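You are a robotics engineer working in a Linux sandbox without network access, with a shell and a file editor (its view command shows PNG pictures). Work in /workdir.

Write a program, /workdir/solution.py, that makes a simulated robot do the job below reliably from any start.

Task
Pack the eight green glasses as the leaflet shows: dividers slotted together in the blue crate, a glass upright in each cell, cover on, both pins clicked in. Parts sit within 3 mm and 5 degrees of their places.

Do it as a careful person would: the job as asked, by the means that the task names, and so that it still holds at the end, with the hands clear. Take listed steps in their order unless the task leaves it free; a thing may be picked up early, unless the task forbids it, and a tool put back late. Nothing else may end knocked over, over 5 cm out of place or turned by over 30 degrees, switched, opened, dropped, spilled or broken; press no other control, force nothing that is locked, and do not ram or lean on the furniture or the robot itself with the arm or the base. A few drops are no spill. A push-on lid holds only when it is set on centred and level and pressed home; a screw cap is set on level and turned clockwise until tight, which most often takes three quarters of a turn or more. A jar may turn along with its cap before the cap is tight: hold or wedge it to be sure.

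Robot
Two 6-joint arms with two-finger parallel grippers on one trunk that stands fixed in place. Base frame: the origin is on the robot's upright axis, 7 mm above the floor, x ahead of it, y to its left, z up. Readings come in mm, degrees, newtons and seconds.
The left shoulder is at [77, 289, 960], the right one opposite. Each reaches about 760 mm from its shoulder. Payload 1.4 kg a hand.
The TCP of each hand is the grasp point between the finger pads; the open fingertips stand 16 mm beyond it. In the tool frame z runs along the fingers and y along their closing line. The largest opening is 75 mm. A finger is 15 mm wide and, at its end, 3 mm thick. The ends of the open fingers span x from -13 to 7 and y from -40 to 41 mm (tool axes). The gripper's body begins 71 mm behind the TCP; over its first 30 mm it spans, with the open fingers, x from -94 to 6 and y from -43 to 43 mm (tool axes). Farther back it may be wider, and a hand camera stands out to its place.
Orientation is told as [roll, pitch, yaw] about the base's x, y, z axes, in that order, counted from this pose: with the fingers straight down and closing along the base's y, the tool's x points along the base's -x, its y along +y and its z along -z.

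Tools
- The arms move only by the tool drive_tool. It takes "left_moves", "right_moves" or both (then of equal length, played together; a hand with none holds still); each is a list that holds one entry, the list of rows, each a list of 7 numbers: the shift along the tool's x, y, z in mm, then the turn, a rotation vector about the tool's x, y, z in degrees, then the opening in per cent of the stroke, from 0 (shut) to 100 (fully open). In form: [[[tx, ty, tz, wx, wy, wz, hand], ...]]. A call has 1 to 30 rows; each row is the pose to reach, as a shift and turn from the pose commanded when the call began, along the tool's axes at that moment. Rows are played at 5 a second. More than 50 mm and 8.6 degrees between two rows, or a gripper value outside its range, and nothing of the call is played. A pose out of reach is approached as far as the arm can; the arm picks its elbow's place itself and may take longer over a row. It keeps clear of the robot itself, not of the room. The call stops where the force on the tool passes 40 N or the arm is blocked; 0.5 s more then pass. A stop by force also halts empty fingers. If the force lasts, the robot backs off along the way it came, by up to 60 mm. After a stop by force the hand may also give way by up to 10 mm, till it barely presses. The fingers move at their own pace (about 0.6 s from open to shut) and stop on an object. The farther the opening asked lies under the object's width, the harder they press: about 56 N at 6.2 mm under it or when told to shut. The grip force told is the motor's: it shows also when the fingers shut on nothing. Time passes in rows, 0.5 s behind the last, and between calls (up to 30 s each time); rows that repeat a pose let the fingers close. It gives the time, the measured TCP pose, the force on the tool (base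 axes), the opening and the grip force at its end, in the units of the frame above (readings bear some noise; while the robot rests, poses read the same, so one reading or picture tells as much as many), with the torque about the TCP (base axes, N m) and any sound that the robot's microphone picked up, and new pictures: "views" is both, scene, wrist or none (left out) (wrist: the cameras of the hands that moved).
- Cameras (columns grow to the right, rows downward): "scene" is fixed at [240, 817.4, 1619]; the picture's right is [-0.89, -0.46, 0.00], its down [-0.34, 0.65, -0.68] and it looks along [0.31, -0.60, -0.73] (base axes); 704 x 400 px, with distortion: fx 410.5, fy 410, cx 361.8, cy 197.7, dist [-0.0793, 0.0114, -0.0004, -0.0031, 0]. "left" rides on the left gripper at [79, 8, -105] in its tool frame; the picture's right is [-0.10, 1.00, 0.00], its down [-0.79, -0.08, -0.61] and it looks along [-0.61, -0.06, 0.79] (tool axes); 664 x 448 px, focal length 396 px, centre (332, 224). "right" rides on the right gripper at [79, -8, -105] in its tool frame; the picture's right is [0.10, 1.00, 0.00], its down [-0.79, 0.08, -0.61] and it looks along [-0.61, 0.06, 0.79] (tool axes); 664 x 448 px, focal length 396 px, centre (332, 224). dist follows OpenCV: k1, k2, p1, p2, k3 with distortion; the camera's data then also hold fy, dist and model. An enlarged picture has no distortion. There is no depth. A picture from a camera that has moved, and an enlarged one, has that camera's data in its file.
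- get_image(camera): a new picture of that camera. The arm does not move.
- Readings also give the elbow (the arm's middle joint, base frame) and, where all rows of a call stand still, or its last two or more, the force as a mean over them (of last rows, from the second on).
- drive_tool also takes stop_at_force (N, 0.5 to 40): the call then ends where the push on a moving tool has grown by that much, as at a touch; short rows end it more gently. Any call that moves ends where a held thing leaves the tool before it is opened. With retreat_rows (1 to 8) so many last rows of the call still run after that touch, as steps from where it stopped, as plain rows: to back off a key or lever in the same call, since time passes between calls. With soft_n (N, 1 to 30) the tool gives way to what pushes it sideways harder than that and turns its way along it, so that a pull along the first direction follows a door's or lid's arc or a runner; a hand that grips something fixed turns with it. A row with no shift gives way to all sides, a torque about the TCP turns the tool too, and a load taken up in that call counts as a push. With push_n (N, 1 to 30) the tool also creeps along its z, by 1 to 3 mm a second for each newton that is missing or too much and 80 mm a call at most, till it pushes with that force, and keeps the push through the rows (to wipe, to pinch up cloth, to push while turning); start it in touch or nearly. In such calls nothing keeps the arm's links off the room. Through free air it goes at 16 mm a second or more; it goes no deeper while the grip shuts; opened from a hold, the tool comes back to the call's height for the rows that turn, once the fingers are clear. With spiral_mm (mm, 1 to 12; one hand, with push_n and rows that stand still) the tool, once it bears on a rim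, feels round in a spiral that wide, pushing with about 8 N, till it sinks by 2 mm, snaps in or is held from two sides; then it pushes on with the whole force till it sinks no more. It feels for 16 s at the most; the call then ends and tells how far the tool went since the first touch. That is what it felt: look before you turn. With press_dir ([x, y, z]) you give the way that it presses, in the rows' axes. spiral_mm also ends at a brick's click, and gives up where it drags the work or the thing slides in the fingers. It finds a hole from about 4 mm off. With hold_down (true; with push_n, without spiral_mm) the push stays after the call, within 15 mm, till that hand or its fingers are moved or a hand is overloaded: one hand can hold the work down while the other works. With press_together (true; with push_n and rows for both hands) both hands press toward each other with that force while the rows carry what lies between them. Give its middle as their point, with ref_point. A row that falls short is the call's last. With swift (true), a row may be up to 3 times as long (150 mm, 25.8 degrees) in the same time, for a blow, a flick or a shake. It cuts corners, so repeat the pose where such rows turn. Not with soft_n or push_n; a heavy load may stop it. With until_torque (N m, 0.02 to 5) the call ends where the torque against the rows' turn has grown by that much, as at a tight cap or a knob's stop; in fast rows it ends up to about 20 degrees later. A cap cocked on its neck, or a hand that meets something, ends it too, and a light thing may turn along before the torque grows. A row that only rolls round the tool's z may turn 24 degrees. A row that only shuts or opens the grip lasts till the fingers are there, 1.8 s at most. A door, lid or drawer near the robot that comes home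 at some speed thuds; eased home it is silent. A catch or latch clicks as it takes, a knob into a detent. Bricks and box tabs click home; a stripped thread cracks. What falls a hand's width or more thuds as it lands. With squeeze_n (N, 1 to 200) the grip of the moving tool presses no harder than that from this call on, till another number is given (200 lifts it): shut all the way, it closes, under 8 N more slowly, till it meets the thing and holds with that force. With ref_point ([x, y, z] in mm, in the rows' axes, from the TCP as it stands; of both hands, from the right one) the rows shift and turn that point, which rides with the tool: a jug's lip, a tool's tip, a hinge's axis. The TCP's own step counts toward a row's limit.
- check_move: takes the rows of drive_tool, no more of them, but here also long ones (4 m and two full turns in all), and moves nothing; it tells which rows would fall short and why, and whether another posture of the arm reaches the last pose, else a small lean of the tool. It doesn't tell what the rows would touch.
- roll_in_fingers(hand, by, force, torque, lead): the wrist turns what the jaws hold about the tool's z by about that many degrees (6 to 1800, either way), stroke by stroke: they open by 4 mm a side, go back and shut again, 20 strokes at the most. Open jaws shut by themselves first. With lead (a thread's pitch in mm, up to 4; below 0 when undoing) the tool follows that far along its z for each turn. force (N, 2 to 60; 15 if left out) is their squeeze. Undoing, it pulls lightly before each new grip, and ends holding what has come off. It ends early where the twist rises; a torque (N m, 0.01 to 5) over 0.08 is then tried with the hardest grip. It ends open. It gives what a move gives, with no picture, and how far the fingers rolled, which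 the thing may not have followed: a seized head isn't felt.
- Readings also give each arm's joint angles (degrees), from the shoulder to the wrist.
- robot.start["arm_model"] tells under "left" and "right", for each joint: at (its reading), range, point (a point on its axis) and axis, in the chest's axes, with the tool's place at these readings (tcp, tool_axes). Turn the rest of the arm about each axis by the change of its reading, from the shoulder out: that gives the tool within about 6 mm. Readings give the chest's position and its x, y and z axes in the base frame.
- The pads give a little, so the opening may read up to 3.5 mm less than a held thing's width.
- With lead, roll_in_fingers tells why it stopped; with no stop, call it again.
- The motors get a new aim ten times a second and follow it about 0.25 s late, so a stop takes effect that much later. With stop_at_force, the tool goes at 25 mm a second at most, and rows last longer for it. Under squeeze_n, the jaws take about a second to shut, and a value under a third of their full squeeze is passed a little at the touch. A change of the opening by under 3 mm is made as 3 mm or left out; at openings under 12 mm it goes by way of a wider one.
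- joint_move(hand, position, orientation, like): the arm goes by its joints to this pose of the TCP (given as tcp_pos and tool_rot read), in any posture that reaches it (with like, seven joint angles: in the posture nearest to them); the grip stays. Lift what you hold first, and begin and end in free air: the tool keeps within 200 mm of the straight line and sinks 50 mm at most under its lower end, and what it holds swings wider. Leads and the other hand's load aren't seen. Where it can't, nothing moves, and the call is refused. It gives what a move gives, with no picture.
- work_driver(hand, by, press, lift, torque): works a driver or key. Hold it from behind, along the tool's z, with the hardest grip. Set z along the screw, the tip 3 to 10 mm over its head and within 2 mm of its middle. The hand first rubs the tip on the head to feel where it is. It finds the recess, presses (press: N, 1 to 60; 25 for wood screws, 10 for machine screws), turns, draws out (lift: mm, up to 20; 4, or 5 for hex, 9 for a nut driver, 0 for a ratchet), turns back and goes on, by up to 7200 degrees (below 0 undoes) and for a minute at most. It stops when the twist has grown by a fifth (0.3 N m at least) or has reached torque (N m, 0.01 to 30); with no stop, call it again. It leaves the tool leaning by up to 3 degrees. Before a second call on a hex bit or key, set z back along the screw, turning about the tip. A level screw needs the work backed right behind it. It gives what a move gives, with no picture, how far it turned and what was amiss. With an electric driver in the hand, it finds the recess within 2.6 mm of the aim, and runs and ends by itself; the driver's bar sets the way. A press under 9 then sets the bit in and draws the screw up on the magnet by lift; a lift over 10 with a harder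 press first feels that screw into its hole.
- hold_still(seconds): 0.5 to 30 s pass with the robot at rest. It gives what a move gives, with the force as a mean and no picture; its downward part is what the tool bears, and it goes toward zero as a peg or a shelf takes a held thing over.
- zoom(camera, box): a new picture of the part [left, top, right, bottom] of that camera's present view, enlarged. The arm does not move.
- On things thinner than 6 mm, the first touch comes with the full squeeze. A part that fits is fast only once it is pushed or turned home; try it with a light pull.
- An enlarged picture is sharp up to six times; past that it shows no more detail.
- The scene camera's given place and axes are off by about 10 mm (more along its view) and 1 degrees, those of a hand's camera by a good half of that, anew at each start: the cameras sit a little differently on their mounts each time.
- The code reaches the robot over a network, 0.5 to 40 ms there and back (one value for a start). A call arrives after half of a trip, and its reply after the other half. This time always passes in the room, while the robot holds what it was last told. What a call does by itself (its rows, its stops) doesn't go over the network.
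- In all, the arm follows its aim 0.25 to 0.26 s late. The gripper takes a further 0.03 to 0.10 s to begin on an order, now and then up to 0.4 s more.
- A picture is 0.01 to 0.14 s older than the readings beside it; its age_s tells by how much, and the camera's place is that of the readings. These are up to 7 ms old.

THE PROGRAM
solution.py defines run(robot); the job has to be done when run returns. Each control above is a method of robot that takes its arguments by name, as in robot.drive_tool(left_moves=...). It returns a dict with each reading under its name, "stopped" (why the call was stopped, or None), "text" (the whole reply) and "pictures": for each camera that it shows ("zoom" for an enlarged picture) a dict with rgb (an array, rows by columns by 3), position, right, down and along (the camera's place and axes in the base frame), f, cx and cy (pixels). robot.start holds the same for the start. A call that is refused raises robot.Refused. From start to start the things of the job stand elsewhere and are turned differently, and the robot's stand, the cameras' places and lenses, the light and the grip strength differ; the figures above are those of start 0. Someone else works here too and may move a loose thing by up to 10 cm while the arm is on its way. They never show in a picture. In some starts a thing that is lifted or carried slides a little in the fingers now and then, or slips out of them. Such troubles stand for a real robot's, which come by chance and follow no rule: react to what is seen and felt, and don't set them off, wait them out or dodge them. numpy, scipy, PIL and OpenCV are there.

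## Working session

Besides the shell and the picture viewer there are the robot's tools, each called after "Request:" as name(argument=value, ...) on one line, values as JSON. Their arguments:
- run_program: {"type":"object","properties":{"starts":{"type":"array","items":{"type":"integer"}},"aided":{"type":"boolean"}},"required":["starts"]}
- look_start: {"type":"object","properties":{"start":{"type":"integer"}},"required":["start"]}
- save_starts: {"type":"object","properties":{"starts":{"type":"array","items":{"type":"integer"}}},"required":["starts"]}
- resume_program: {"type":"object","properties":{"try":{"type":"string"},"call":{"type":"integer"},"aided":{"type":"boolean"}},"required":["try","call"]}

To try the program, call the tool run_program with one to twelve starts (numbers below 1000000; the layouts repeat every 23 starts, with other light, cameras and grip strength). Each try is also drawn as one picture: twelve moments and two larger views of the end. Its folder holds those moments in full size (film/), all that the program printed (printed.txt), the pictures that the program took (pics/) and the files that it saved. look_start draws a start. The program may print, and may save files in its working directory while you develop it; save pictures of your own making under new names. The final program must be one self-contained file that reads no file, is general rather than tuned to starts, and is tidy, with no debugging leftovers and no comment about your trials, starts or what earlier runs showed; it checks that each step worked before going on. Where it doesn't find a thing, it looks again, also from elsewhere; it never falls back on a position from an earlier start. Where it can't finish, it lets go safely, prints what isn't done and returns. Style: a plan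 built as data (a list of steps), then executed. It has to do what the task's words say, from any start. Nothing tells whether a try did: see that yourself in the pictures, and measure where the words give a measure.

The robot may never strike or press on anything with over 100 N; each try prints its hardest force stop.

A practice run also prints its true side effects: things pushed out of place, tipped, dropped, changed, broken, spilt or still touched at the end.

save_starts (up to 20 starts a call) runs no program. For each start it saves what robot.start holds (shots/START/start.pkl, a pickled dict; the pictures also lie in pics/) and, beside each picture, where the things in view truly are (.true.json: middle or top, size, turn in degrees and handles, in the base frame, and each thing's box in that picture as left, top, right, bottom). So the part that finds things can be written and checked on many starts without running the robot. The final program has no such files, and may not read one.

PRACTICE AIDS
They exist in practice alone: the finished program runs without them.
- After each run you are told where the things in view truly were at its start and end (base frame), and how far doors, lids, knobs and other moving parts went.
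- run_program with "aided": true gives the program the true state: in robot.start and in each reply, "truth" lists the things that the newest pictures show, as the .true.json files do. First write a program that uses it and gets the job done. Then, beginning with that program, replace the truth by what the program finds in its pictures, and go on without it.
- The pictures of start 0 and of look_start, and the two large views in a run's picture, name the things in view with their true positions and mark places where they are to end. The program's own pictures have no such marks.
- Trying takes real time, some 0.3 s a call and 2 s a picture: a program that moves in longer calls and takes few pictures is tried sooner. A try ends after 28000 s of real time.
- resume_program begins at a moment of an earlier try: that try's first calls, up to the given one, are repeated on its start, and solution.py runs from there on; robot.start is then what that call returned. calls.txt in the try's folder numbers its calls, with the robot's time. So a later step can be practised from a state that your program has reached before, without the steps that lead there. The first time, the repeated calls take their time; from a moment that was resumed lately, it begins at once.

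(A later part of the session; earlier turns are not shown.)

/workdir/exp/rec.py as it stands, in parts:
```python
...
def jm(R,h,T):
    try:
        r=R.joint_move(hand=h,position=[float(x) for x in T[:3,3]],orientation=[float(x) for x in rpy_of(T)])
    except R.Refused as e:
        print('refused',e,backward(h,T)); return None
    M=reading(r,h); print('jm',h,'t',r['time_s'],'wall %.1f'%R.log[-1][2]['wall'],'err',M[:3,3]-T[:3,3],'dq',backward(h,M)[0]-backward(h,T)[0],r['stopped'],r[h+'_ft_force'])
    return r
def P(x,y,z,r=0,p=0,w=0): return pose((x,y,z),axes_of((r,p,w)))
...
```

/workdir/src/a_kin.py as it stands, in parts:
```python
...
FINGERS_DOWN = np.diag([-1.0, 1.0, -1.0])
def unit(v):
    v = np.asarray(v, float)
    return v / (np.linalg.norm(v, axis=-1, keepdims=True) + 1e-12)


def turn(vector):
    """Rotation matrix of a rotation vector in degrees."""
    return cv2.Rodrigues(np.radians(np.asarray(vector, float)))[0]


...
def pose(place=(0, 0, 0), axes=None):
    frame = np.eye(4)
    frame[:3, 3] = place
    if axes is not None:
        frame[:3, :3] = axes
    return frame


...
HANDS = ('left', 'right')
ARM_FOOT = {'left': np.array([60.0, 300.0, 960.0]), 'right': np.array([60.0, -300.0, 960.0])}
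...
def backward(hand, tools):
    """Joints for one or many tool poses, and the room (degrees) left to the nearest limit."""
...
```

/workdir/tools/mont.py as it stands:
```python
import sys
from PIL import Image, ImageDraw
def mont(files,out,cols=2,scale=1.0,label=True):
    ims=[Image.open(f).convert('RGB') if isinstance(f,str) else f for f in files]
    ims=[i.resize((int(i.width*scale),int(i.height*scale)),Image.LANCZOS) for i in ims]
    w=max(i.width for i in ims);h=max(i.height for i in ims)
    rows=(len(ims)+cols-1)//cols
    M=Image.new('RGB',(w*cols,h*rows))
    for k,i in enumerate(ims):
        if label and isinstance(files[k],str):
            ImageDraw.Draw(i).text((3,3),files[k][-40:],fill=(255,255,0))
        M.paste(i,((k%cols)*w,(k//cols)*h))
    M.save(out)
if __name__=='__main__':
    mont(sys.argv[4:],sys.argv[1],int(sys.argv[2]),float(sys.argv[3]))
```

Request:
run_program(starts=[0], aided=true)

```text
start 0: the program ran to its end; ended at 20 s after 27 calls; force stops 0; side effects: none; picture: runs/004_start0/film.png
truly, at the start (base frame, mm): blue glass crate middle [490.0, 68.0, 756.0], turned -131.0 degrees; long divider middle [476.0, 429.0, 761.0], turned 8.0 degrees; short divider middle [544.0, 481.0, 761.0], turned 8.0 degrees; short divider middle [396.0, 460.0, 761.0], turned 8.0 degrees; short divider middle [464.0, 512.0, 761.0], turned 8.0 degrees; green dessert glass middle [651.0, -152.0, 774.0], turned 30.0 degrees; green dessert glass middle [649.0, -260.0, 774.0], turned -79.0 degrees; green dessert glass middle [643.0, -326.0, 774.0], turned 13.0 degrees; green dessert glass middle [571.0, -164.0, 774.0], turned -126.0 degrees; green dessert glass middle [571.0, -296.0, 774.0], turned -165.0 degrees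; green dessert glass middle [441.0, -192.0, 774.0], turned 98.0 degrees; green dessert glass middle [431.0, -327.0, 774.0], turned 120.0 degrees; green dessert glass middle [492.0, -291.0, 774.0], turned -79.0 degrees; clear crate cover middle [489.0, 334.0, 773.0], turned 8.0 degrees; red locking pin middle [497.0, -341.0, 751.0], turned 116.0 degrees; red locking pin middle [568.0, -346.0, 751.0], turned 95.0 degrees
truly, at the end (base frame, mm): blue glass crate middle [490.0, 68.0, 756.0], turned -131.0 degrees; long divider middle [476.0, 429.0, 761.0], turned 8.0 degrees; short divider middle [544.0, 481.0, 761.0], turned 8.0 degrees; short divider middle [396.0, 460.0, 761.0], turned 8.0 degrees; short divider middle [464.0, 512.0, 761.0], turned 8.0 degrees; green dessert glass middle [651.0, -152.0, 774.0], turned 30.0 degrees; green dessert glass middle [649.0, -260.0, 774.0], turned -79.0 degrees; green dessert glass middle [643.0, -326.0, 774.0], turned 13.0 degrees; green dessert glass middle [571.0, -164.0, 774.0], turned -126.0 degrees; green dessert glass middle [571.0, -296.0, 774.0], turned -165.0 degrees; green dessert glass middle [441.0, -192.0, 774.0], turned 98.0 degrees; green dessert glass middle [431.0, -327.0, 774.0], turned 120.0 degrees; green dessert glass middle [492.0, -291.0, 774.0], turned -79.0 degrees; clear crate cover middle [489.0, 334.0, 773.0], turned 8.0 degrees; red locking pin middle [568.0, -346.0, 751.0], turned 95.0 degrees; glass board middle [555.0, -278.0, 745.0], turned -79.0 degrees
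ool_rot: [0.3, -59.8, -60.0]
left_ft_force: [2.4, 0.5, 0.1]
left_mean force: [1.39, -0.02, 0.43]
left_wrist_torque: [0.01, 0.0, -0.02]
left_gripper_width: 75.0
left_gripper_force: 0.1
left_joint angles: [20.4, -5.5, 0.0, 122.5, 10.0, 56.8, -22.5]
left_elbow: [55.0, 301.9, 1223.1]
right_tcp_pos: [439.5, -69.6, 938.7]
right_tool_rot: [0.1, -0.1, 99.9]
right_ft_force: [-1.4, -1.5, -0.7]
right_mean force: [-0.4, -0.35, -0.79]
right_wrist_torque: [0.01, -0.02, -0.01]
right_gripper_width: 0.0
right_gripper_force: 43.1
right_joint angles: [36.3, 46.9, 0.0, 48.0, 85.2, 89.9, -63.6]
right_elbow: [231.1, -174.1, 1140.2]
right joints allow a turn about the tool's z of: [10.0, -50.0]
chest position: [-0.1, 0.1, 960.0]
chest axes: [[1.0, 0.0, 0.0], [0.0, 1.0, 0.0], [0.0, 0.0, 1.0]] 2.234250783920288
refused it found no way there; nothing moved (array([ 30.18,  64.77,  13.76, 101.47,   0.  ,  10.18]), np.float64(-14.385346966472522))
right hand would fall short: row 1 (row 1: joint 4 at its end (1 is at the shoulder); short by 278.0 mm and 0.0 degrees; no clear posture reaches the last pose from here) ['stopped', 'text', 'right hand would fall short', 'truth', 'pictures']
time_s: 20.3
left_tcp_pos: [402.1, 90.6, 999.4]
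left_tool_rot: [0.3, -59.8, -60.0]
left_ft_force: [2.8, -0.1, -0.3]
left_mean force: [1.82, -0.15, 0.33]
left_wrist_torque: [0.0, -0.05, 0.01]
left_gripper_width: 75.0
left_gripper_force: 0.1
left_joint angles: [20.4, -5.5, 0.0, 122.5, 10.0, 56.8, -22.5]
left_elbow: [55.0, 301.9, 1223.1]
right_tcp_pos: [439.5, -69.6, 938.7]
right_tool_rot: [0.1, -0.1, 99.9]
right_ft_force: [-1.6, -1.1, -1.2]
right_mean force: [-1.67, -1.09, -1.01]
right_wrist_torque: [0.02, -0.02, 0.01]
right_gripper_width: 0.0
right_gripper_force: 43.2
right_joint angles: [36.3, 46.9, 0.0, 48.0, 85.2, 89.9, -63.6]
right_elbow: [231.1, -174.1, 1140.2]
chest position: [-0.1, 0.1, 960.0]
chest axes: [[1.0, 0.0, 0.0], [0.0, 1.0, 0.0], [0.0, 0.0, 1.0]] 7.967732906341553
[('start', 0), ('joint_move', 1.1), ('get_image', 0.6), ('joint_move', 1.2), ('get_image', 0.5), ('joint_move', 1.3), ('get_image', 0.6), ('zoom', 0.4), ('joint_move', 1.3), ('get_image', 0.6), ('zoom', 0.6), ('joint_move', 1.3), ('joint_move', 0), ('get_image', 1.0), ('get_image', 0.5), ('get_image', 0.5), ('zoom', 0.5), ('joint_move', 1.1), ('get_image', 0.5), ('zoom', 0.5), ('drive_tool', 2.2), ('get_image', 0.5), ('zoom', 0.5), ('joint_move', 0), ('get_image', 0.4), ('zoom', 0.5), ('check_move', 0.1), ('hold_still', 8.0)]
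```

```bash
cd /workdir; D=$(ls -d runs/* | tail -1); echo $D; cat $D/printed.txt | cut -c1-400; ls $D $D/pics | grep -v json | tr '\n' ' '
```

```text
runs/004_start0
jm left t 1.1 wall 1.1 err [-3.   0.4 -1. ] dq [-0.14 -0.17  0.62  0.05 -0.12 -0.44] None [-3.4, 1.4, 0.8]
time_s: 1.1
left_tcp_pos: [427.0, 110.4, 879.0]
left_tool_rot: [0.1, 0.5, -29.7]
left_ft_force: [-3.4, 1.4, 0.8]
left_wrist_torque: [0.06, 0.01, 0.06]
left_gripper_width: 75.0
left_gripper_force: 0.0
left_joint angles: [27.6, 45.5, 0.0, 64.2, 70.8, 90.1, -2.2]
left_elbow: [245.1, 203.9, 1145.0]
right_tcp_pos: [228.9, -489.9, 1013.4]
right_tool_rot: [-0.7, 0.3, -0.1]
right_ft_force: [0.5, 0.8, -0.4]
right_wrist_torque: [-0.01, -0.03, -0.02]
right_gripper_width: 75.0
right_gripper_force: 0.1
right_joint angles: [-41.3, 2.9, 0.0, 94.1, 82.7, 90.7, -41.2]
right_elbow: [85.0, -321.9, 1224.1]
chest position: [-0.1, 0.1, 960.0]
chest axes: [[1.0, 0.0, 0.0], [0.0, 1.0, 0.0], [0.0, 0.0, 1.0]]
taken ['stopped', 'text', 'taken', 'truth', 'pictures'] 0.6110525131225586
jm left t 2.4 wall 1.2 err [ 2.   3.2 -2.6] dq [ 0.17  0.44 -0.2  -0.6  -0.46 -0.03] None [5.4, 1.6, -0.4]
jm left t 3.7 wall 1.3 err [-0.4 -0.4 -1.1] dq [-0.04  0.07  0.15 -0.11 -0.01 -0.14] None [5.2, 1.5, -0.2]
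2.00 times; it has an f, cx and cy of its own ['stopped', 'text', '2.00 times; it has an f, cx and cy of its own', 'truth', 'pictures'] 0.4070558547973633
jm right t 5.0 wall 1.3 err [-0.1  2.2  0.5] dq [ 0.4  -0.26  0.32 -0.26  0.28 -0.1 ] None [-6.3, 1.2, -1.6]
jm left t 6.3 wall 1.3 err [ 3.2  2.4 -1.5] dq [ 0.33  0.44 -0.24  0.   -0.38  0.18] None [0.7, 0.6, 0.6]
refused it found no way there; nothing moved (array([ 30.18,  64.77,  13.76, 101.47,   0.  ,  10.18]), np.float64(-14.385346966472522))
jm right t 7.6 wall 1.1 err [-2.   3.4  0.3] dq [ 0.34  0.08 -0.28  0.11 -0.4   0.44] None [-9.5, -6.0, -2.2]
time_s: 9.6
left_tcp_pos: [402.1, 90.6, 999.4]
left_tool_rot: [0.3, -59.8, -60.0]
left_ft_force: [2.4, 0.5, 0.1]
left_mean force: [1.39, -0.02, 0.43]
left_wrist_torque: [0.01, 0.0, -0.02]
left_gripper_width: 75.0
left_gripper_force: 0.1
left_joint angles: [20.4, -5.5, 0.0, 122.5, 10.0, 56.8, -22.5]
left_elbow: [55.0, 301.9, 1223.1]
right_tcp_pos: [439.5, -69.6, 938.7]
right_tool_rot: [0.1, -0.1, 99.9]
right_ft_force: [-1.4, -1.5, -0.7]
right_mean force: [-0.4, -0.35, -0.79]
right_wrist_torque: [0.01, -0.02, -0.01]
right_gripper_width: 0.0
right_gripper_force: 43.1
right_joint angles: [36.3, 46.9, 0.0, 48.0, 85.2, 89.9, -63.6]
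right_elbow: [231.1, -174.1, 1140.2]
right joints allow a turn about the tool's z of: [10.0, -50.0]
chest position: [-0.1, 0.1, 960.0]
chest axes: [[1.0, 0.0, 0.0], [0.0, 1.0, 0.0], [0.0, 0.0, 1.0]] 2.234250783920288
refused it found no way there; nothing moved (array([ 30.18,  64.77,  13.76, 101.47,   0.  ,  10.18]), np.float64(-14.385346966472522))
right hand would fall short: row 1 (row 1: joint 4 at its end (1 is at the shoulder); short by 278.0 mm and 0.0 degrees; no clear posture reaches the last pose from here) ['stopped', 'text', 'right hand would fall short', 'truth', 'pictures']
time_s: 20.3
left_tcp_pos: [402.1, 90.6, 999.4]
left_tool_rot: [0.3, -59.8, -60.0]
left_ft_force: [2.8, -0.1, -0.3]
left_mean force: [1.82, -0.15, 0.33]
left_wrist_torque: [0.0, -0.05, 0.01]
left_gripper_width: 75.0
left_gripper_force: 0.1
left_joint angles: [20.4, -5.5, 0.0, 122.5, 10.0, 56.8, -22.5]
left_elbow: [55.0, 301.9, 1223.1]
right_tcp_pos: [439.5, -69.6, 938.7]
right_tool_rot: [0.1, -0.1, 99.9]
right_ft_force: [-1.6, -1.1, -1.2]
right_mean force: [-1.67, -1.09, -1.01]
right_wrist_torque: [0.02, -0.02, 0.01]
right_gripper_width: 0.0
right_gripper_force: 43.2
right_joint angles: [36.3, 46.9, 0.0, 48.0, 85.2, 89.9, -63.6]
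right_elbow: [231.1, -174.1, 1140.2]
chest position: [-0.1, 0.1, 960.0]
chest axes: [[1.0, 0.0, 0.0], [0.0, 1.0, 0.0], [0.0, 0.0, 1.0]] 7.967732906341553
[('start', 0), ('joint_move', 1.1), ('get_image', 0.6), ('joint_move', 1.2), ('get_image', 0.5), ('joint_move', 1.3), ('get_image', 0.6), ('zoom', 0.4), ('joint_move', 1.3), ('get_image', 0.6), ('zoom', 0.6), ('joint_move', 1.3), ('joint_move', 0), ('get_image', 1.0), ('get_image', 0.5), ('get_image', 0.5), ('zoom', 0.5), ('joint_move', 1.1), ('get_image', 0.5), ('zoom', 0.5), ('drive_tool', 2.2),
runs/004_start0: calls.txt film film.png log.pkl pics printed.txt solution.py  runs/004_start0/pics: 000_left.png 000_right.png 000_scene.png 002_left.png 004_left.png 006_left.png 007_zoom.png 009_right.png 010_zoom.png 014_left.png 015_right.png 016_scene.png 017_zoom.png 019_left.png 020_zoom.png 021_right.png 021_scene.png 022_left.png 023_zoom.png 025_left.png 026_zoom.png 
```

```bash
cd /workdir; P=runs/004_start0/pics; python3 tools/mont.py view/a.png 2 1 $P/002_left.png $P/004_left.png $P/006_left.png $P/007_zoom.png $P/009_right.png $P/010_zoom.png;  python3 tools/mont.py view/b.png 2 1 $P/019_left.png $P/022_left.png $P/021_right.png $P/023_zoom.png
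```

```text
(no output)
```

View /workdir/view/a.png

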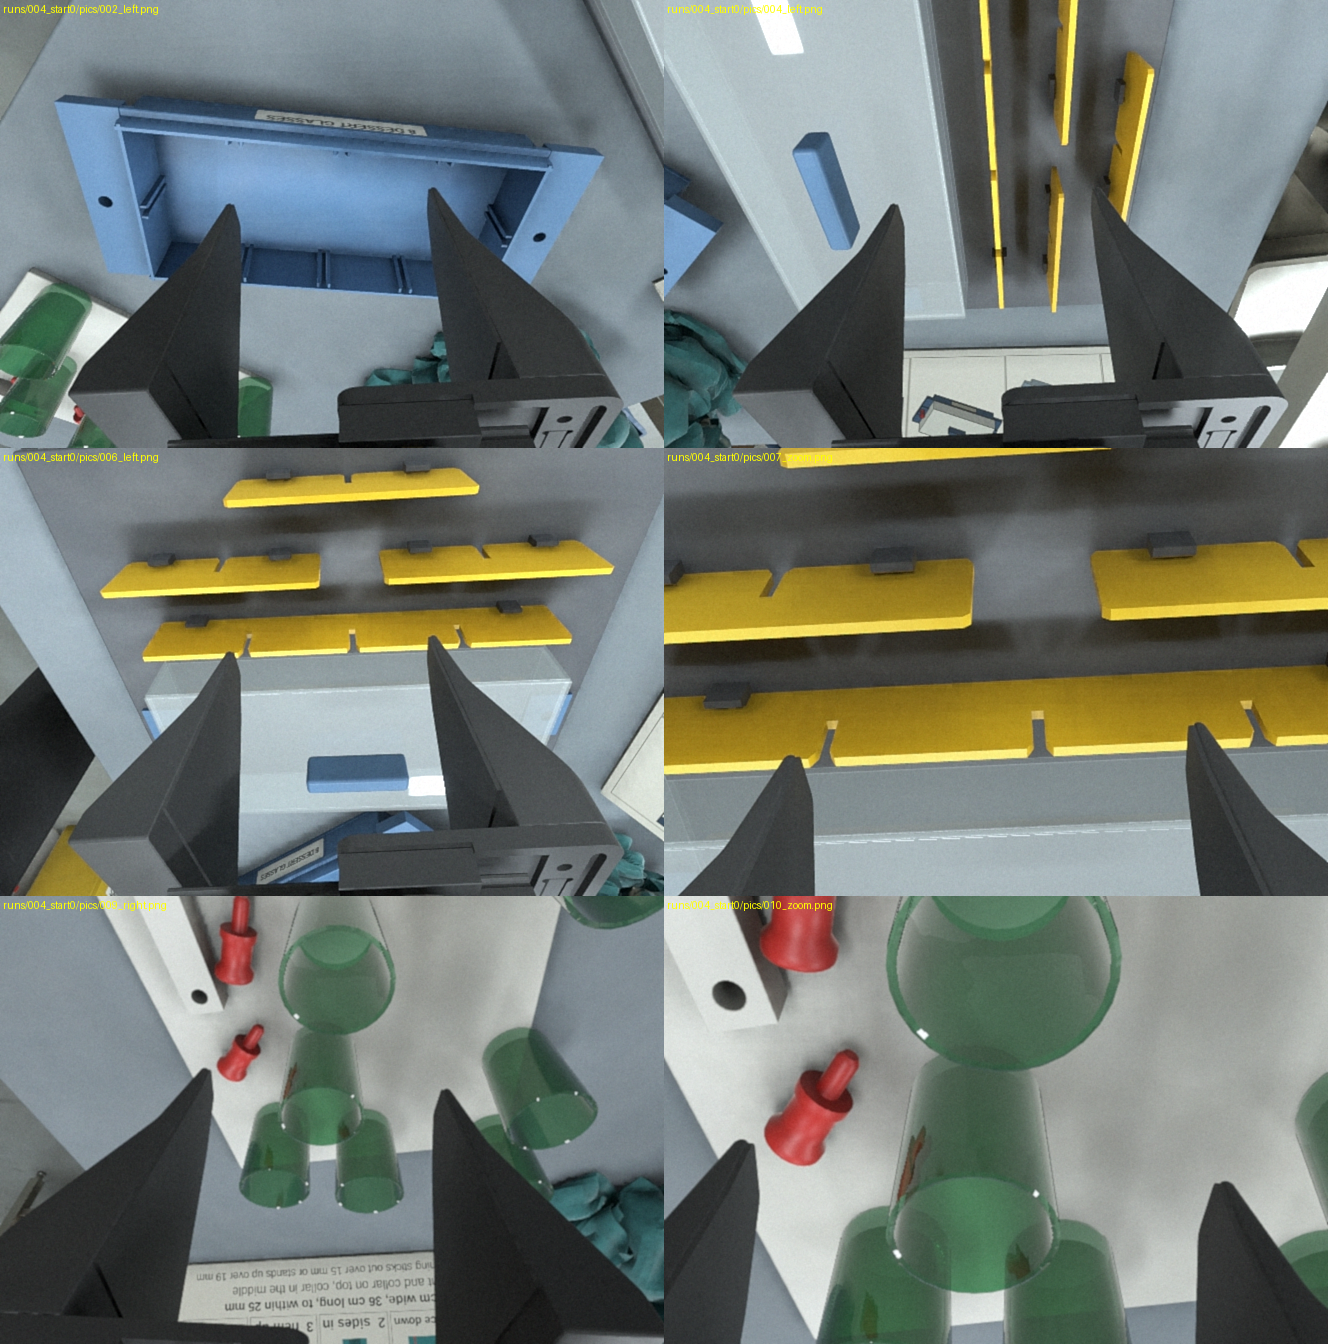

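View /workdir/view/b.png

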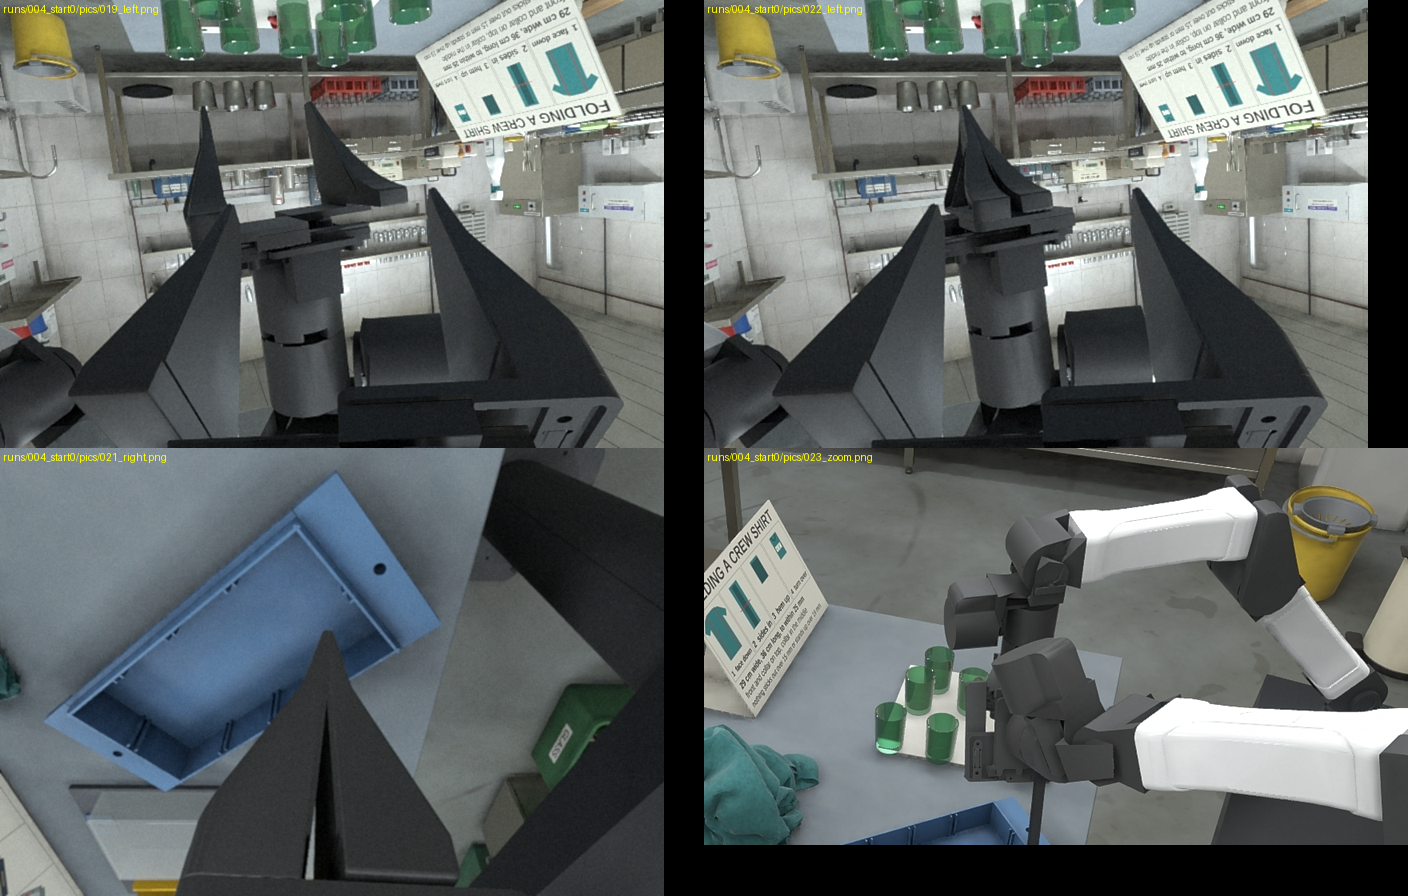

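```bash
cd /workdir; cat >> exp/rec.py <<'E'
MOUNT={'left':pose((78.8,6.5,-104.8),np.array([[-0.0973,0.9953,0],[-0.7871,-0.077,-0.612],[-0.6091,-0.0596,0.7909]]).T),
       'right':pose((79.5,-7.5,-105.5),np.array([[0.0973,0.9953,0],[-0.7871,0.077,-0.612],[-0.6091,0.0596,0.7909]]).T)}
def truth(r,name): return [t for t in r['truth'] if name in t['name']]
def tool_axes(h,target,lean,side,roll):
    d=np.asarray(target,float)-ARM_FOOT[h]; a=np.degrees(np.arctan2(d[1],d[0]))
    return turn((0,0,a))@turn((0,-lean,0))@turn((side,0,0))@turn((0,0,roll))@FINGERS_DOWN
def rand_view(h,target,rng,dist=(230,380),zmin=850,px=(332,150)):
    for k in range(5000):
        A=tool_axes(h,target,rng.uniform(-25,45),rng.uniform(-30,30),rng.uniform(-110,110))
        ray=A@MOUNT[h][:3,:3]@unit([(px[0]-332)/396.5,(px[1]-224)/396.5,1])
        c=np.asarray(target)-ray*rng.uniform(*dist)
        T=pose(c-A@MOUNT[h][:3,3],A)
        q,room=backward(h,T)
        if room>3 and T[2,3]>zmin and ray[2]<-0.5 and 270<T[0,3]<560: return T
E
cat > exp/e2.py <<'E'
def main(R):
    rng=np.random.default_rng(1)
    c=np.array(truth(R.start,'blue glass crate')[0]['centre'])
    park={'left':P(250,480,960),'right':P(250,-480,960)}
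    for h in HANDS: jm(R,h,park[h])
    for h in HANDS:
        for k in range(36):
            T=rand_view(h,c,rng)
            if T is not None and jm(R,h,T):
                R.hold_still(seconds=0.5)
                R.get_image(camera=h)
        jm(R,h,park[h])
    R.get_image(camera='scene')
E
cat src/a_kin.py exp/rec.py exp/e2.py > solution.py
```

```text
(no output)
```

Request:
run_program(starts=[3,2,10,19], aided=true)

```text
start 3: the program ran to its end; ended at 176 s after 221 calls; force stops 0; side effects: none; picture: runs/005_start3/film.png
truly, at the start (base frame, mm): blue glass crate middle [387.0, 21.0, 766.0], turned 82.0 degrees; long divider middle [383.0, 391.0, 771.0], turned 7.0 degrees; short divider middle [453.0, 442.0, 771.0], turned 7.0 degrees; short divider middle [304.0, 425.0, 771.0], turned 7.0 degrees; short divider middle [374.0, 475.0, 771.0], turned 7.0 degrees; green dessert glass middle [551.0, -202.0, 784.0], turned -85.0 degrees; green dessert glass middle [576.0, -270.0, 784.0], turned 175.0 degrees; green dessert glass middle [619.0, -353.0, 780.0], turned -62.0 degrees; green dessert glass middle [471.0, -209.0, 784.0], turned -85.0 degrees; green dessert glass middle [477.0, -288.0, 784.0], turned -85.0 degrees; green dessert glass middle [484.0, -368.0, 784.0], turned -85.0 degrees; green dessert glass middle [391.0, -215.0, 784.0], turned -85.0 degrees; green dessert glass middle [358.0, -302.0, 784.0], turned -29.0 degrees; clear crate cover middle [394.0, 296.0, 783.0], turned 7.0 degrees; red locking pin middle [550.0, -349.0, 760.0], turned 12.0 degrees; red locking pin middle [348.0, -406.0, 760.0], turned -136.0 degrees
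truly, at the end (base frame, mm): blue glass crate middle [387.0, 21.0, 766.0], turned 82.0 degrees; long divider middle [383.0, 391.0, 771.0], turned 7.0 degrees; short divider middle [453.0, 442.0, 771.0], turned 7.0 degrees; short divider middle [304.0, 425.0, 771.0], turned 7.0 degrees; short divider middle [374.0, 475.0, 771.0], turned 7.0 degrees; green dessert glass middle [551.0, -202.0, 784.0], turned -85.0 degrees; green dessert glass middle [576.0, -270.0, 784.0], turned 175.0 degrees; green dessert glass middle [619.0, -353.0, 780.0], turned -62.0 degrees; green dessert glass middle [471.0, -209.0, 784.0], turned -85.0 degrees; green dessert glass middle [477.0, -288.0, 784.0], turned -85.0 degrees; green dessert glass middle [484.0, -368.0, 784.0], turned -85.0 degrees; green dessert glass middle [391.0, -215.0, 784.0], turned -85.0 degrees; green dessert glass middle [358.0, -302.0, 784.0], turned -29.0 degrees; clear crate cover middle [394.0, 296.0, 783.0], turned 7.0 degrees; red locking pin middle [348.0, -406.0, 760.0], turned -136.0 degrees; divider board middle [387.0, 362.0, 753.0], turned -83.0 degrees
.3, -1.2]
jm right t 125.7 wall 1.3 err [-0.68 -0.01 -0.41] dq [ 0.17 -0.38  0.65 -0.59  0.36  0.47] None [-1.1, 0.6, -0.3]
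jm right t 128.3 wall 1.6 err [0.48 0.52 2.55] dq [ 0.18 -0.28 -0.38  0.31  0.47 -0.31] None [1.7, 0.2, 0.2]
jm right t 131.1 wall 1.9 err [ 0.49 -0.25 -1.45] dq [-0.14  0.4  -0.26  0.1  -0.15  0.38] None [-1.1, -0.6, -0.5]
jm right t 133.1 wall 1.2 err [-1.53 -0.82  0.41] dq [ 0.21 -0.43  0.45 -0.11  0.59  0.33] None [-4.2, -1.0, -2.3]
jm right t 135.4 wall 1.1 err [1.69 2.73 0.66] dq [-0.22  0.68 -1.04  0.55 -0.33 -0.16] None [1.9, 2.6, -0.5]
jm right t 138.1 wall 1.4 err [-0.57 -0.96  2.32] dq [ 0.11 -0.45  0.33  0.08  0.25 -0.12] None [-3.1, -4.9, -0.8]
jm right t 140.6 wall 1.7 err [-1.06  2.46 -0.37] dq [ 0.4   0.42 -0.44  0.24  0.13  0.47] None [0.5, -1.2, -0.6]
jm right t 142.9 wall 1.4 err [-1.3  -0.38  0.35] dq [ 0.21 -0.41  0.37 -0.15  0.47 -0.25] None [-7.1, -2.6, -1.9]
jm right t 145.2 wall 1.1 err [ 0.95  0.21 -1.5 ] dq [-0.29  0.37 -0.21 -0.03 -0.44  0.07] None [1.2, 0.9, 0.6]
jm right t 147.2 wall 0.8 err [-1.19 -0.43  0.63] dq [ 0.26 -0.31  0.23 -0.01  0.43 -0.31] None [-5.1, -3.4, -3.0]
jm right t 149.7 wall 1.3 err [ 1.42  0.55 -1.03] dq [ 0.2   0.26 -0.29 -0.14  0.44 -0.13] None [3.3, 0.0, -0.4]
jm right t 152.2 wall 1.4 err [-0.13 -0.98 -0.09] dq [-0.31 -0.33  0.47 -0.41 -0.44 -0.05] None [-0.9, -0.4, 0.2]
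jm right t 154.9 wall 1.7 err [ 0.36 -1.02  1.04] dq [-0.27 -0.52  0.65 -0.48 -0.43 -0.47] None [-5.9, -7.7, -2.1]
jm right t 157.1 wall 1.1 err [-0.57  0.96 -1.95] dq [-0.13  0.67 -0.66  0.5  -0.58  0.28] None [2.8, 5.1, 0.2]
jm right t 159.5 wall 1.3 err [-0.76  0.26  2.18] dq [ 0.27 -0.18 -0.11  0.22  0.5   0.38] None [2.7, 3.1, 0.0]
jm right t 161.8 wall 1.5 err [-0.12  1.67 -1.27] dq [ 0.04  0.4  -0.29  0.07 -0.37 -0.09] None [2.3, 3.3, 0.1]
jm right t 164.0 wall 1.3 err [-0.65 -1.7  -1.33] dq [-0.25 -0.36  0.68 -0.35 -0.36  0.08] None [-2.5, -2.3, -2.4]
jm right t 166.3 wall 1.4 err [ 1.37  1.15 -0.1 ] dq [-0.23  0.38 -0.69  0.56 -0.36  0.06] None [3.0, 1.7, 0.2]
jm right t 168.7 wall 1.3 err [-0.23 -0.5   1.29] dq [ 0.06 -0.43  0.46 -0.2   0.11 -0.62] None [-1.9, -4.0, -1.2]
jm right t 171.1 wall 1.4 err [ 0.65 -0.34 -1.21] dq [-0.26  0.24 -0.09 -0.05 -0.38 -0.41] None [1.1, 2.2, 0.5]
jm right t 173.2 wall 1.0 err [ 0.9   1.97 -0.97] dq [ 0.2   0.53 -0.28 -0.2   0.27  0.29] None [0.6, 3.3, -0.9]
jm right t 176.0 wall 1.8 err [ 0.   0.1 -0.1] dq [ 0.14 -0.17  0.21 -0.22  0.24  0.24] None [-1.6, 1.3, -0.9]

start 2: the program ran to its end; ended at 177 s after 221 calls; force stops 0; side effects: none; picture: runs/005_start2/film.png
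truly, at the start (base frame, mm): blue glass crate middle [444.0, 17.0, 768.0], turned 1.0 degrees; long divider middle [444.0, 423.0, 773.0], turned 7.0 degrees; short divider middle [514.0, 473.0, 773.0], turned 7.0 degrees; short divider middle [365.0, 456.0, 773.0], turned 7.0 degrees; short divider middle [435.0, 507.0, 773.0], turned 7.0 degrees; green dessert glass middle [516.0, -111.0, 778.0], turned -133.0 degrees; green dessert glass middle [584.0, -268.0, 786.0], turned -84.0 degrees; green dessert glass middle [629.0, -361.0, 786.0], turned 2.0 degrees; green dessert glass middle [501.0, -216.0, 786.0], turned -134.0 degrees; green dessert glass middle [517.0, -316.0, 786.0], turned 140.0 degrees; green dessert glass middle [343.0, -309.0, 783.0], turned -1.0 degrees; green dessert glass middle [386.0, -186.0, 786.0], turned 122.0 degrees; green dessert glass middle [425.0, -285.0, 786.0], turned -84.0 degrees; clear crate cover middle [455.0, 328.0, 786.0], turned 7.0 degrees; red locking pin middle [521.0, -380.0, 763.0], turned 12.0 degrees; red locking pin middle [441.0, -391.0, 763.0], turned -132.0 degrees
truly, at the end (base frame, mm): blue glass crate middle [444.0, 17.0, 768.0], turned 1.0 degrees; long divider middle [444.0, 423.0, 773.0], turned 7.0 degrees; short divider middle [514.0, 473.0, 773.0], turned 7.0 degrees; short divider middle [365.0, 456.0, 773.0], turned 7.0 degrees; short divider middle [435.0, 507.0, 773.0], turned 7.0 degrees; green dessert glass middle [516.0, -111.0, 778.0], turned -133.0 degrees; green dessert glass middle [584.0, -268.0, 786.0], turned -84.0 degrees; green dessert glass middle [629.0, -361.0, 786.0], turned 2.0 degrees; green dessert glass middle [501.0, -216.0, 786.0], turned -134.0 degrees; green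 dessert glass middle [517.0, -316.0, 786.0], turned 140.0 degrees; green dessert glass middle [343.0, -309.0, 783.0], turned -1.0 degrees; green dessert glass middle [386.0, -186.0, 786.0], turned 122.0 degrees; green dessert glass middle [425.0, -285.0, 786.0], turned -84.0 degrees; clear crate cover middle [455.0, 328.0, 786.0], turned 7.0 degrees; red locking pin middle [521.0, -380.0, 763.0], turned 12.0 degrees; red locking pin middle [441.0, -391.0, 763.0], turned -132.0 degrees
.1]
jm right t 127.4 wall 1.2 err [-1.2   0.13  0.65] dq [ 0.17 -0.2   0.01  0.15  0.37 -0.57] None [-7.0, -2.5, 0.8]
jm right t 130.2 wall 1.8 err [-1.01 -0.79 -2.15] dq [-0.1   0.48 -0.44  0.72 -0.17  0.21] None [6.9, 1.2, -0.2]
jm right t 132.3 wall 1.0 err [-1.06 -0.15  0.61] dq [ 0.13 -0.32  0.34 -0.09  0.3   0.1 ] None [-4.9, -1.0, -2.4]
jm right t 134.6 wall 1.6 err [0.71 0.34 0.26] dq [-0.13  0.51 -0.93  1.08 -0.08  0.31] None [1.7, 2.0, 0.7]
jm right t 136.6 wall 0.8 err [-0.92  0.25  0.63] dq [ 0.18 -0.55  0.7  -0.62  0.01 -0.55] None [-4.1, -3.1, -1.1]
jm right t 138.9 wall 1.2 err [-2.52 -2.47 -3.45] dq [-0.03 -0.23  1.07 -0.2   0.35 -0.26] None [-1.8, 0.0, -0.8]
jm right t 141.2 wall 1.3 err [-0.49 -0.75 -2.9 ] dq [-0.16  0.41 -0.01  0.11 -0.26  0.23] None [5.7, 4.6, 1.2]
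jm right t 143.3 wall 1.1 err [-0.86 -0.52 -1.47] dq [ 0.07 -0.52  1.19 -0.8   0.12 -0.3 ] None [-6.1, -3.4, -2.2]
jm right t 145.9 wall 1.5 err [ 0.26  1.42 -1.03] dq [ 0.36  0.26 -0.35  0.22  0.44 -0.11] None [5.1, -0.6, -0.6]
jm right t 148.5 wall 1.5 err [ 0.22 -1.87  0.71] dq [-0.22 -0.26  0.21 -0.1   0.07  0.41] None [2.0, 1.3, -0.1]
jm right t 150.8 wall 1.1 err [-0.42 -1.89  1.05] dq [-0.24 -0.44  0.4   0.02 -0.46 -0.41] None [-3.9, -5.5, -1.1]
jm right t 152.6 wall 0.8 err [ 1.66 -0.5  -1.49] dq [-0.02  0.19  0.12 -0.26  0.51 -0.06] None [2.5, 1.9, 0.3]
jm right t 155.2 wall 1.5 err [-1.34 -0.67 -2.22] dq [ 0.05 -0.2   0.88 -0.4   0.02  0.24] None [-5.1, -3.8, -0.6]
jm right t 157.7 wall 1.4 err [ 0.71  1.67 -1.67] dq [ 0.13  0.82 -0.88  0.64  0.02 -0.13] None [2.2, 2.5, 0.7]
jm right t 159.9 wall 1.1 err [-0.95 -0.62 -0.83] dq [-0.07 -0.25  0.48 -0.22 -0.24  0.21] None [-4.7, -4.0, -3.6]
jm right t 162.3 wall 1.5 err [ 1.48  0.31 -2.  ] dq [-0.14  0.66 -0.55  0.18 -0.04  0.72] None [1.0, 1.4, 0.5]
jm right t 164.8 wall 1.2 err [ 0.89 -2.33  0.39] dq [-0.42 -0.68  0.91 -0.62 -0.5  -0.32] None [-2.9, -5.8, -1.0]
jm right t 167.2 wall 1.2 err [ 1.29 -0.49 -2.61] dq [-0.25  0.45 -0.07 -0.23 -0.22 -0.32] None [2.3, 3.0, 0.3]
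jm right t 169.3 wall 1.1 err [ 0.91  2.01 -1.27] dq [ 0.23  0.62 -0.41 -0.05  0.31  0.37] None [-1.9, -2.0, -1.8]
jm right t 171.8 wall 1.4 err [ 0.71 -1.37  1.45] dq [-0.31 -0.34  0.19  0.02 -0.46 -0.12] None [-4.5, -8.1, -0.8]
jm right t 174.4 wall 1.4 err [ 0.57  1.47 -0.52] dq [ 0.18  0.4  -0.6   0.46  0.22 -0.01] None [1.9, 2.9, -0.2]
jm right t 177.1 wall 1.7 err [ 0.1  0.1 -2.6] dq [ 0.19  0.21  0.41 -0.45  0.26  0.09] None [2.3, -0.4, -0.8]

start 10: the program ran to its end; ended at 177 s after 221 calls; force stops 0; side effects: none; picture: runs/005_start10/film.png
truly, at the start (base frame, mm): blue glass crate middle [426.0, 0.0, 760.0], turned 93.0 degrees; long divider middle [392.0, 373.0, 765.0], turned 5.0 degrees; short divider middle [463.0, 422.0, 765.0], turned 5.0 degrees; short divider middle [313.0, 408.0, 765.0], turned 5.0 degrees; short divider middle [384.0, 457.0, 765.0], turned 5.0 degrees; green dessert glass middle [598.0, -220.0, 778.0], turned -45.0 degrees; green dessert glass middle [584.0, -299.0, 778.0], turned -82.0 degrees; green dessert glass middle [603.0, -384.0, 778.0], turned 93.0 degrees; green dessert glass middle [494.0, -230.0, 778.0], turned -82.0 degrees; green dessert glass middle [504.0, -309.0, 778.0], turned -82.0 degrees; green dessert glass middle [527.0, -410.0, 778.0], turned 51.0 degrees; green dessert glass middle [425.0, -287.0, 778.0], turned 10.0 degrees; green dessert glass middle [341.0, -315.0, 776.0], turned -136.0 degrees; clear crate cover middle [401.0, 277.0, 778.0], turned 5.0 degrees; red locking pin middle [456.0, -397.0, 767.0], turned -82.0 degrees; red locking pin middle [432.0, -344.0, 755.0], turned -63.0 degrees
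truly, at the end (base frame, mm): blue glass crate middle [426.0, 0.0, 760.0], turned 93.0 degrees; long divider middle [392.0, 373.0, 765.0], turned 5.0 degrees; short divider middle [463.0, 422.0, 765.0], turned 5.0 degrees; short divider middle [313.0, 408.0, 765.0], turned 5.0 degrees; short divider middle [384.0, 457.0, 765.0], turned 5.0 degrees; green dessert glass middle [598.0, -220.0, 778.0], turned -45.0 degrees; green dessert glass middle [584.0, -299.0, 778.0], turned -82.0 degrees; green dessert glass middle [603.0, -384.0, 778.0], turned 93.0 degrees; green dessert glass middle [494.0, -230.0, 778.0], turned -82.0 degrees; green dessert glass middle [504.0, -309.0, 778.0], turned -82.0 degrees; green dessert glass middle [527.0, -410.0, 778.0], turned 51.0 degrees; green dessert glass middle [425.0, -287.0, 778.0], turned 10.0 degrees; green dessert glass middle [341.0, -315.0, 776.0], turned -136.0 degrees; clear crate cover middle [401.0, 277.0, 778.0], turned 5.0 degrees; red locking pin middle [456.0, -397.0, 767.0], turned -82.0 degrees; red locking pin middle [432.0, -344.0, 755.0], turned -63.0 degrees

jm right t 127.3 wall 1.1 err [-1.8  -1.29  0.25] dq [-0.04 -0.47  0.67 -0.16  0.11 -0.14] None [-3.1, -0.8, -1.5]
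jm right t 130.2 wall 1.7 err [ 0.42 -0.3  -1.75] dq [-0.15  0.6  -0.59  0.52 -0.2   0.35] None [2.5, 0.7, 0.2]
jm right t 132.2 wall 1.0 err [-1.83 -0.47  0.91] dq [ 0.14 -0.67  0.78 -0.44  0.31  0.48] None [-3.7, -0.9, -2.0]
jm right t 134.5 wall 1.4 err [ 1.09  0.75 -0.24] dq [-0.18  0.24 -0.27 -0.   -0.23 -0.21] None [2.0, 3.1, -0.3]
jm right t 136.4 wall 0.8 err [-1.14 -0.32  1.23] dq [ 0.28 -0.65  0.69 -0.51  0.38 -0.11] None [-2.2, -2.2, -1.2]
jm right t 138.8 wall 1.1 err [-1.41 -0.84  0.95] dq [ 0.04 -0.53  0.59 -0.19  0.17 -0.21] None [1.0, 0.0, -0.3]
jm right t 141.1 wall 1.3 err [-0.35  0.25 -2.  ] dq [-0.1   0.5  -0.31  0.26 -0.22  0.6 ] None [-2.3, -0.8, -0.5]
jm right t 143.2 wall 0.8 err [-0.31 -0.51  0.63] dq [ 0.01 -0.71  0.92 -0.74  0.09 -0.15] None [3.2, 2.7, 0.6]
jm right t 145.7 wall 1.4 err [ 2.27  0.3  -0.53] dq [ 0.2   0.31 -0.65  0.34  0.67 -0.07] None [3.7, -1.0, 0.2]
jm right t 148.3 wall 1.4 err [-1.6  -1.15 -0.89] dq [-0.12 -0.36  0.65 -0.34 -0.22  0.07] None [-1.3, -0.4, 1.1]
jm right t 151.0 wall 1.5 err [-0.26 -0.52  1.64] dq [-0.16 -0.29  0.14  0.04 -0.4  -0.32] None [-3.9, -4.9, -0.3]
jm right t 153.2 wall 1.0 err [ 0.64  0.94 -1.45] dq [-0.16  0.6  -0.67  0.36 -0.31  0.33] None [1.4, 3.5, 0.2]
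jm right t 155.1 wall 0.8 err [ 2.21  0.11 -1.89] dq [-0.13  0.34 -0.02 -0.37  0.28 -0.31] None [-0.9, -2.7, -0.8]
jm right t 157.7 wall 1.4 err [ 0.16 -0.17  2.28] dq [ 0.   -0.14 -0.25  0.26  0.08  0.2 ] None [-5.0, -5.1, -1.7]
jm right t 160.1 wall 1.5 err [ 0.81  0.95 -1.27] dq [-0.    0.68 -0.74  0.59 -0.12 -0.22] None [1.0, 0.7, -0.5]
jm right t 162.3 wall 1.4 err [-1.37 -0.55 -1.13] dq [-0.11 -0.22  0.43 -0.13 -0.45  0.22] None [-2.4, -3.6, -2.9]
jm right t 164.7 wall 1.4 err [ 1.79  1.21 -0.7 ] dq [-0.28  0.49 -0.75  0.4  -0.51  0.7 ] None [1.1, 1.4, 1.6]
jm right t 167.1 wall 1.4 err [-0.63 -0.13  0.89] dq [ 0.06 -0.39  0.45 -0.23 -0.03 -0.31] None [-4.4, -7.4, -1.4]
jm right t 169.5 wall 1.4 err [ 0.72  0.3  -1.01] dq [-0.14  0.61 -0.71  0.6  -0.19 -0.09] None [2.3, 3.0, -0.3]
jm right t 171.7 wall 1.0 err [ 1.05  1.79 -1.17] dq [ 0.25  0.66 -0.42 -0.03  0.36  0.19] None [1.3, 2.5, 0.7]
jm right t 174.2 wall 1.5 err [-0.38 -0.75  1.15] dq [-0.04 -0.38  0.37 -0.11 -0.11 -0.03] None [-1.6, -7.0, -1.7]
jm right t 177.1 wall 2.1 err [ 2.3 -1.5 -0.6] dq [ 0.13  0.38 -0.29 -0.34  0.18  0.23] None [2.8, -0.9, 1.1]

start 19: the program ran to its end; ended at 174 s after 221 calls; force stops 0; side effects: none; picture: runs/005_start19/film.png
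truly, at the start (base frame, mm): blue glass crate middle [427.0, 33.0, 761.0], turned -177.0 degrees; long divider middle [444.0, 381.0, 766.0], turned 6.0 degrees; short divider middle [514.0, 431.0, 766.0], turned 6.0 degrees; short divider middle [365.0, 415.0, 766.0], turned 6.0 degrees; short divider middle [435.0, 465.0, 766.0], turned 6.0 degrees; green dessert glass middle [575.0, -231.0, 779.0], turned -167.0 degrees; green dessert glass middle [557.0, -156.0, 771.0], turned 12.0 degrees; green dessert glass middle [575.0, -399.0, 779.0], turned 107.0 degrees; green dessert glass middle [478.0, -223.0, 779.0], turned 128.0 degrees; green dessert glass middle [478.0, -316.0, 779.0], turned -87.0 degrees; green dessert glass middle [482.0, -396.0, 779.0], turned -87.0 degrees; green dessert glass middle [332.0, -185.0, 775.0], turned 61.0 degrees; green dessert glass middle [360.0, -312.0, 779.0], turned -81.0 degrees; clear crate cover middle [454.0, 286.0, 778.0], turned 6.0 degrees; red locking pin middle [331.0, -258.0, 756.0], turned -132.0 degrees; red locking pin middle [264.0, -402.0, 748.0], turned -164.0 degrees
truly, at the end (base frame, mm): blue glass crate middle [427.0, 33.0, 761.0], turned -177.0 degrees; long divider middle [444.0, 381.0, 766.0], turned 6.0 degrees; short divider middle [514.0, 431.0, 766.0], turned 6.0 degrees; short divider middle [365.0, 415.0, 766.0], turned 6.0 degrees; short divider middle [435.0, 465.0, 766.0], turned 6.0 degrees; green dessert glass middle [575.0, -231.0, 779.0], turned -167.0 degrees; green dessert glass middle [557.0, -156.0, 771.0], turned 12.0 degrees; green dessert glass middle [575.0, -399.0, 779.0], turned 107.0 degrees; green dessert glass middle [478.0, -223.0, 779.0], turned 128.0 degrees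; green dessert glass middle [478.0, -316.0, 779.0], turned -87.0 degrees; green dessert glass middle [482.0, -396.0, 779.0], turned -87.0 degrees; green dessert glass middle [332.0, -185.0, 775.0], turned 61.0 degrees; green dessert glass middle [360.0, -312.0, 779.0], turned -81.0 degrees; clear crate cover middle [454.0, 286.0, 778.0], turned 6.0 degrees; red locking pin middle [331.0, -258.0, 756.0], turned -132.0 degrees; red locking pin middle [264.0, -402.0, 748.0], turned -164.0 degrees
]
jm right t 125.7 wall 1.3 err [-1.37  0.17 -4.34] dq [ 0.39  0.61  0.21 -0.14  0.48  0.26] None [-0.5, 1.0, -2.3]
jm right t 127.9 wall 1.2 err [-2.67 -1.24 -0.35] dq [ 0.06 -0.46  0.76 -0.07  0.22 -0.17] None [-3.3, -1.0, -0.5]
jm right t 130.7 wall 1.9 err [-0.07 -0.39 -2.35] dq [-0.12  0.66 -0.64  0.64 -0.17  0.5 ] None [0.8, 0.1, -1.3]
jm right t 132.7 wall 1.0 err [-0.97 -0.27 -0.19] dq [ 0.23 -0.36  0.55 -0.4   0.58  0.43] None [-5.5, -0.4, -1.5]
jm right t 135.0 wall 1.3 err [ 0.98  0.37 -0.54] dq [-0.23  0.14 -0.15 -0.03 -0.38 -0.34] None [2.8, 3.6, 0.4]
jm right t 136.8 wall 0.8 err [-1.04 -0.29  0.93] dq [ 0.37 -0.59  0.82 -0.7   0.59 -0.32] None [-2.9, -3.8, -1.2]
jm right t 139.2 wall 1.3 err [-1.46  0.33  1.05] dq [ 0.2  -0.55  0.61 -0.36  0.21 -0.14] None [-7.3, -3.7, -0.7]
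jm right t 141.4 wall 1.2 err [ 0.87 -0.46 -2.5 ] dq [-0.28  0.62 -0.41  0.23 -0.26  0.4 ] None [6.3, 4.9, 1.9]
jm right t 143.4 wall 0.9 err [-0.9  -1.29  1.43] dq [ 0.12 -0.93  1.11 -0.61  0.5  -0.1 ] None [-8.3, -5.3, -3.4]
jm right t 146.0 wall 1.5 err [ 1.07  0.67 -1.33] dq [ 0.29  0.29 -0.56  0.51  0.77 -0.2 ] None [1.8, 1.5, 1.7]
jm right t 148.5 wall 1.5 err [ 0.4  -0.95  1.11] dq [-0.1  -0.37  0.36 -0.42  0.13  0.36] None [1.4, -0.2, 0.1]
jm right t 151.2 wall 1.5 err [ 0.04 -0.34  2.24] dq [-0.1  -0.16 -0.21  0.3  -0.22 -0.07] None [-4.9, -7.1, -1.6]
jm right t 153.3 wall 1.1 err [ 0.97  2.29 -0.85] dq [-0.1   0.9  -1.35  0.71 -0.28  0.49] None [-0.7, -1.9, -0.6]
jm right t 155.2 wall 0.9 err [ 2.72  0.19 -1.09] dq [-0.3   0.52 -0.54  0.07  0.01 -0.24] None [1.8, 1.5, -0.4]
jm right t 157.6 wall 1.3 err [-0.19  0.76  2.58] dq [ 0.13 -0.4   0.2  -0.14  0.16  0.  ] None [-7.0, -5.8, -1.9]
jm right t 160.1 wall 1.4 err [-0.2   2.26 -1.97] dq [ 0.2   0.72 -0.69  0.45 -0.12 -0.01] None [3.0, 2.9, 0.0]
jm right t 162.3 wall 1.3 err [-0.4  -1.52 -0.33] dq [-0.2  -0.38  0.59 -0.37 -0.24  0.44] None [-5.9, -5.0, -3.6]
jm right t 164.6 wall 1.1 err [ 1.64  0.83 -1.  ] dq [-0.33  0.33 -0.4   0.05 -0.61  0.17] None [2.0, 1.7, -0.4]
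jm right t 167.1 wall 1.3 err [-1.12 -0.63  0.89] dq [ 0.06 -0.87  1.27 -0.84 -0.08 -0.28] None [-3.9, -5.5, -2.8]
jm right t 169.4 wall 1.5 err [ 0.77 -0.07 -1.71] dq [-0.19  0.43 -0.28  0.1  -0.28 -0.25] None [2.7, 3.6, 0.7]
jm right t 171.5 wall 1.0 err [ 0.93  2.62 -1.17] dq [ 0.19  0.27  0.03 -0.65  0.06  0.15] None [2.0, 2.7, 1.3]
jm right t 174.2 wall 1.7 err [ 1.  -0.6 -1.5] dq [ 0.15  0.02  0.3  -0.59  0.18 -0.05] None [2.9, -1.7, 2.1]
```

```bash
cd /workdir; ls runs
```

```text
002_start0
004_start0
005_start10
005_start19
005_start2
005_start3
```

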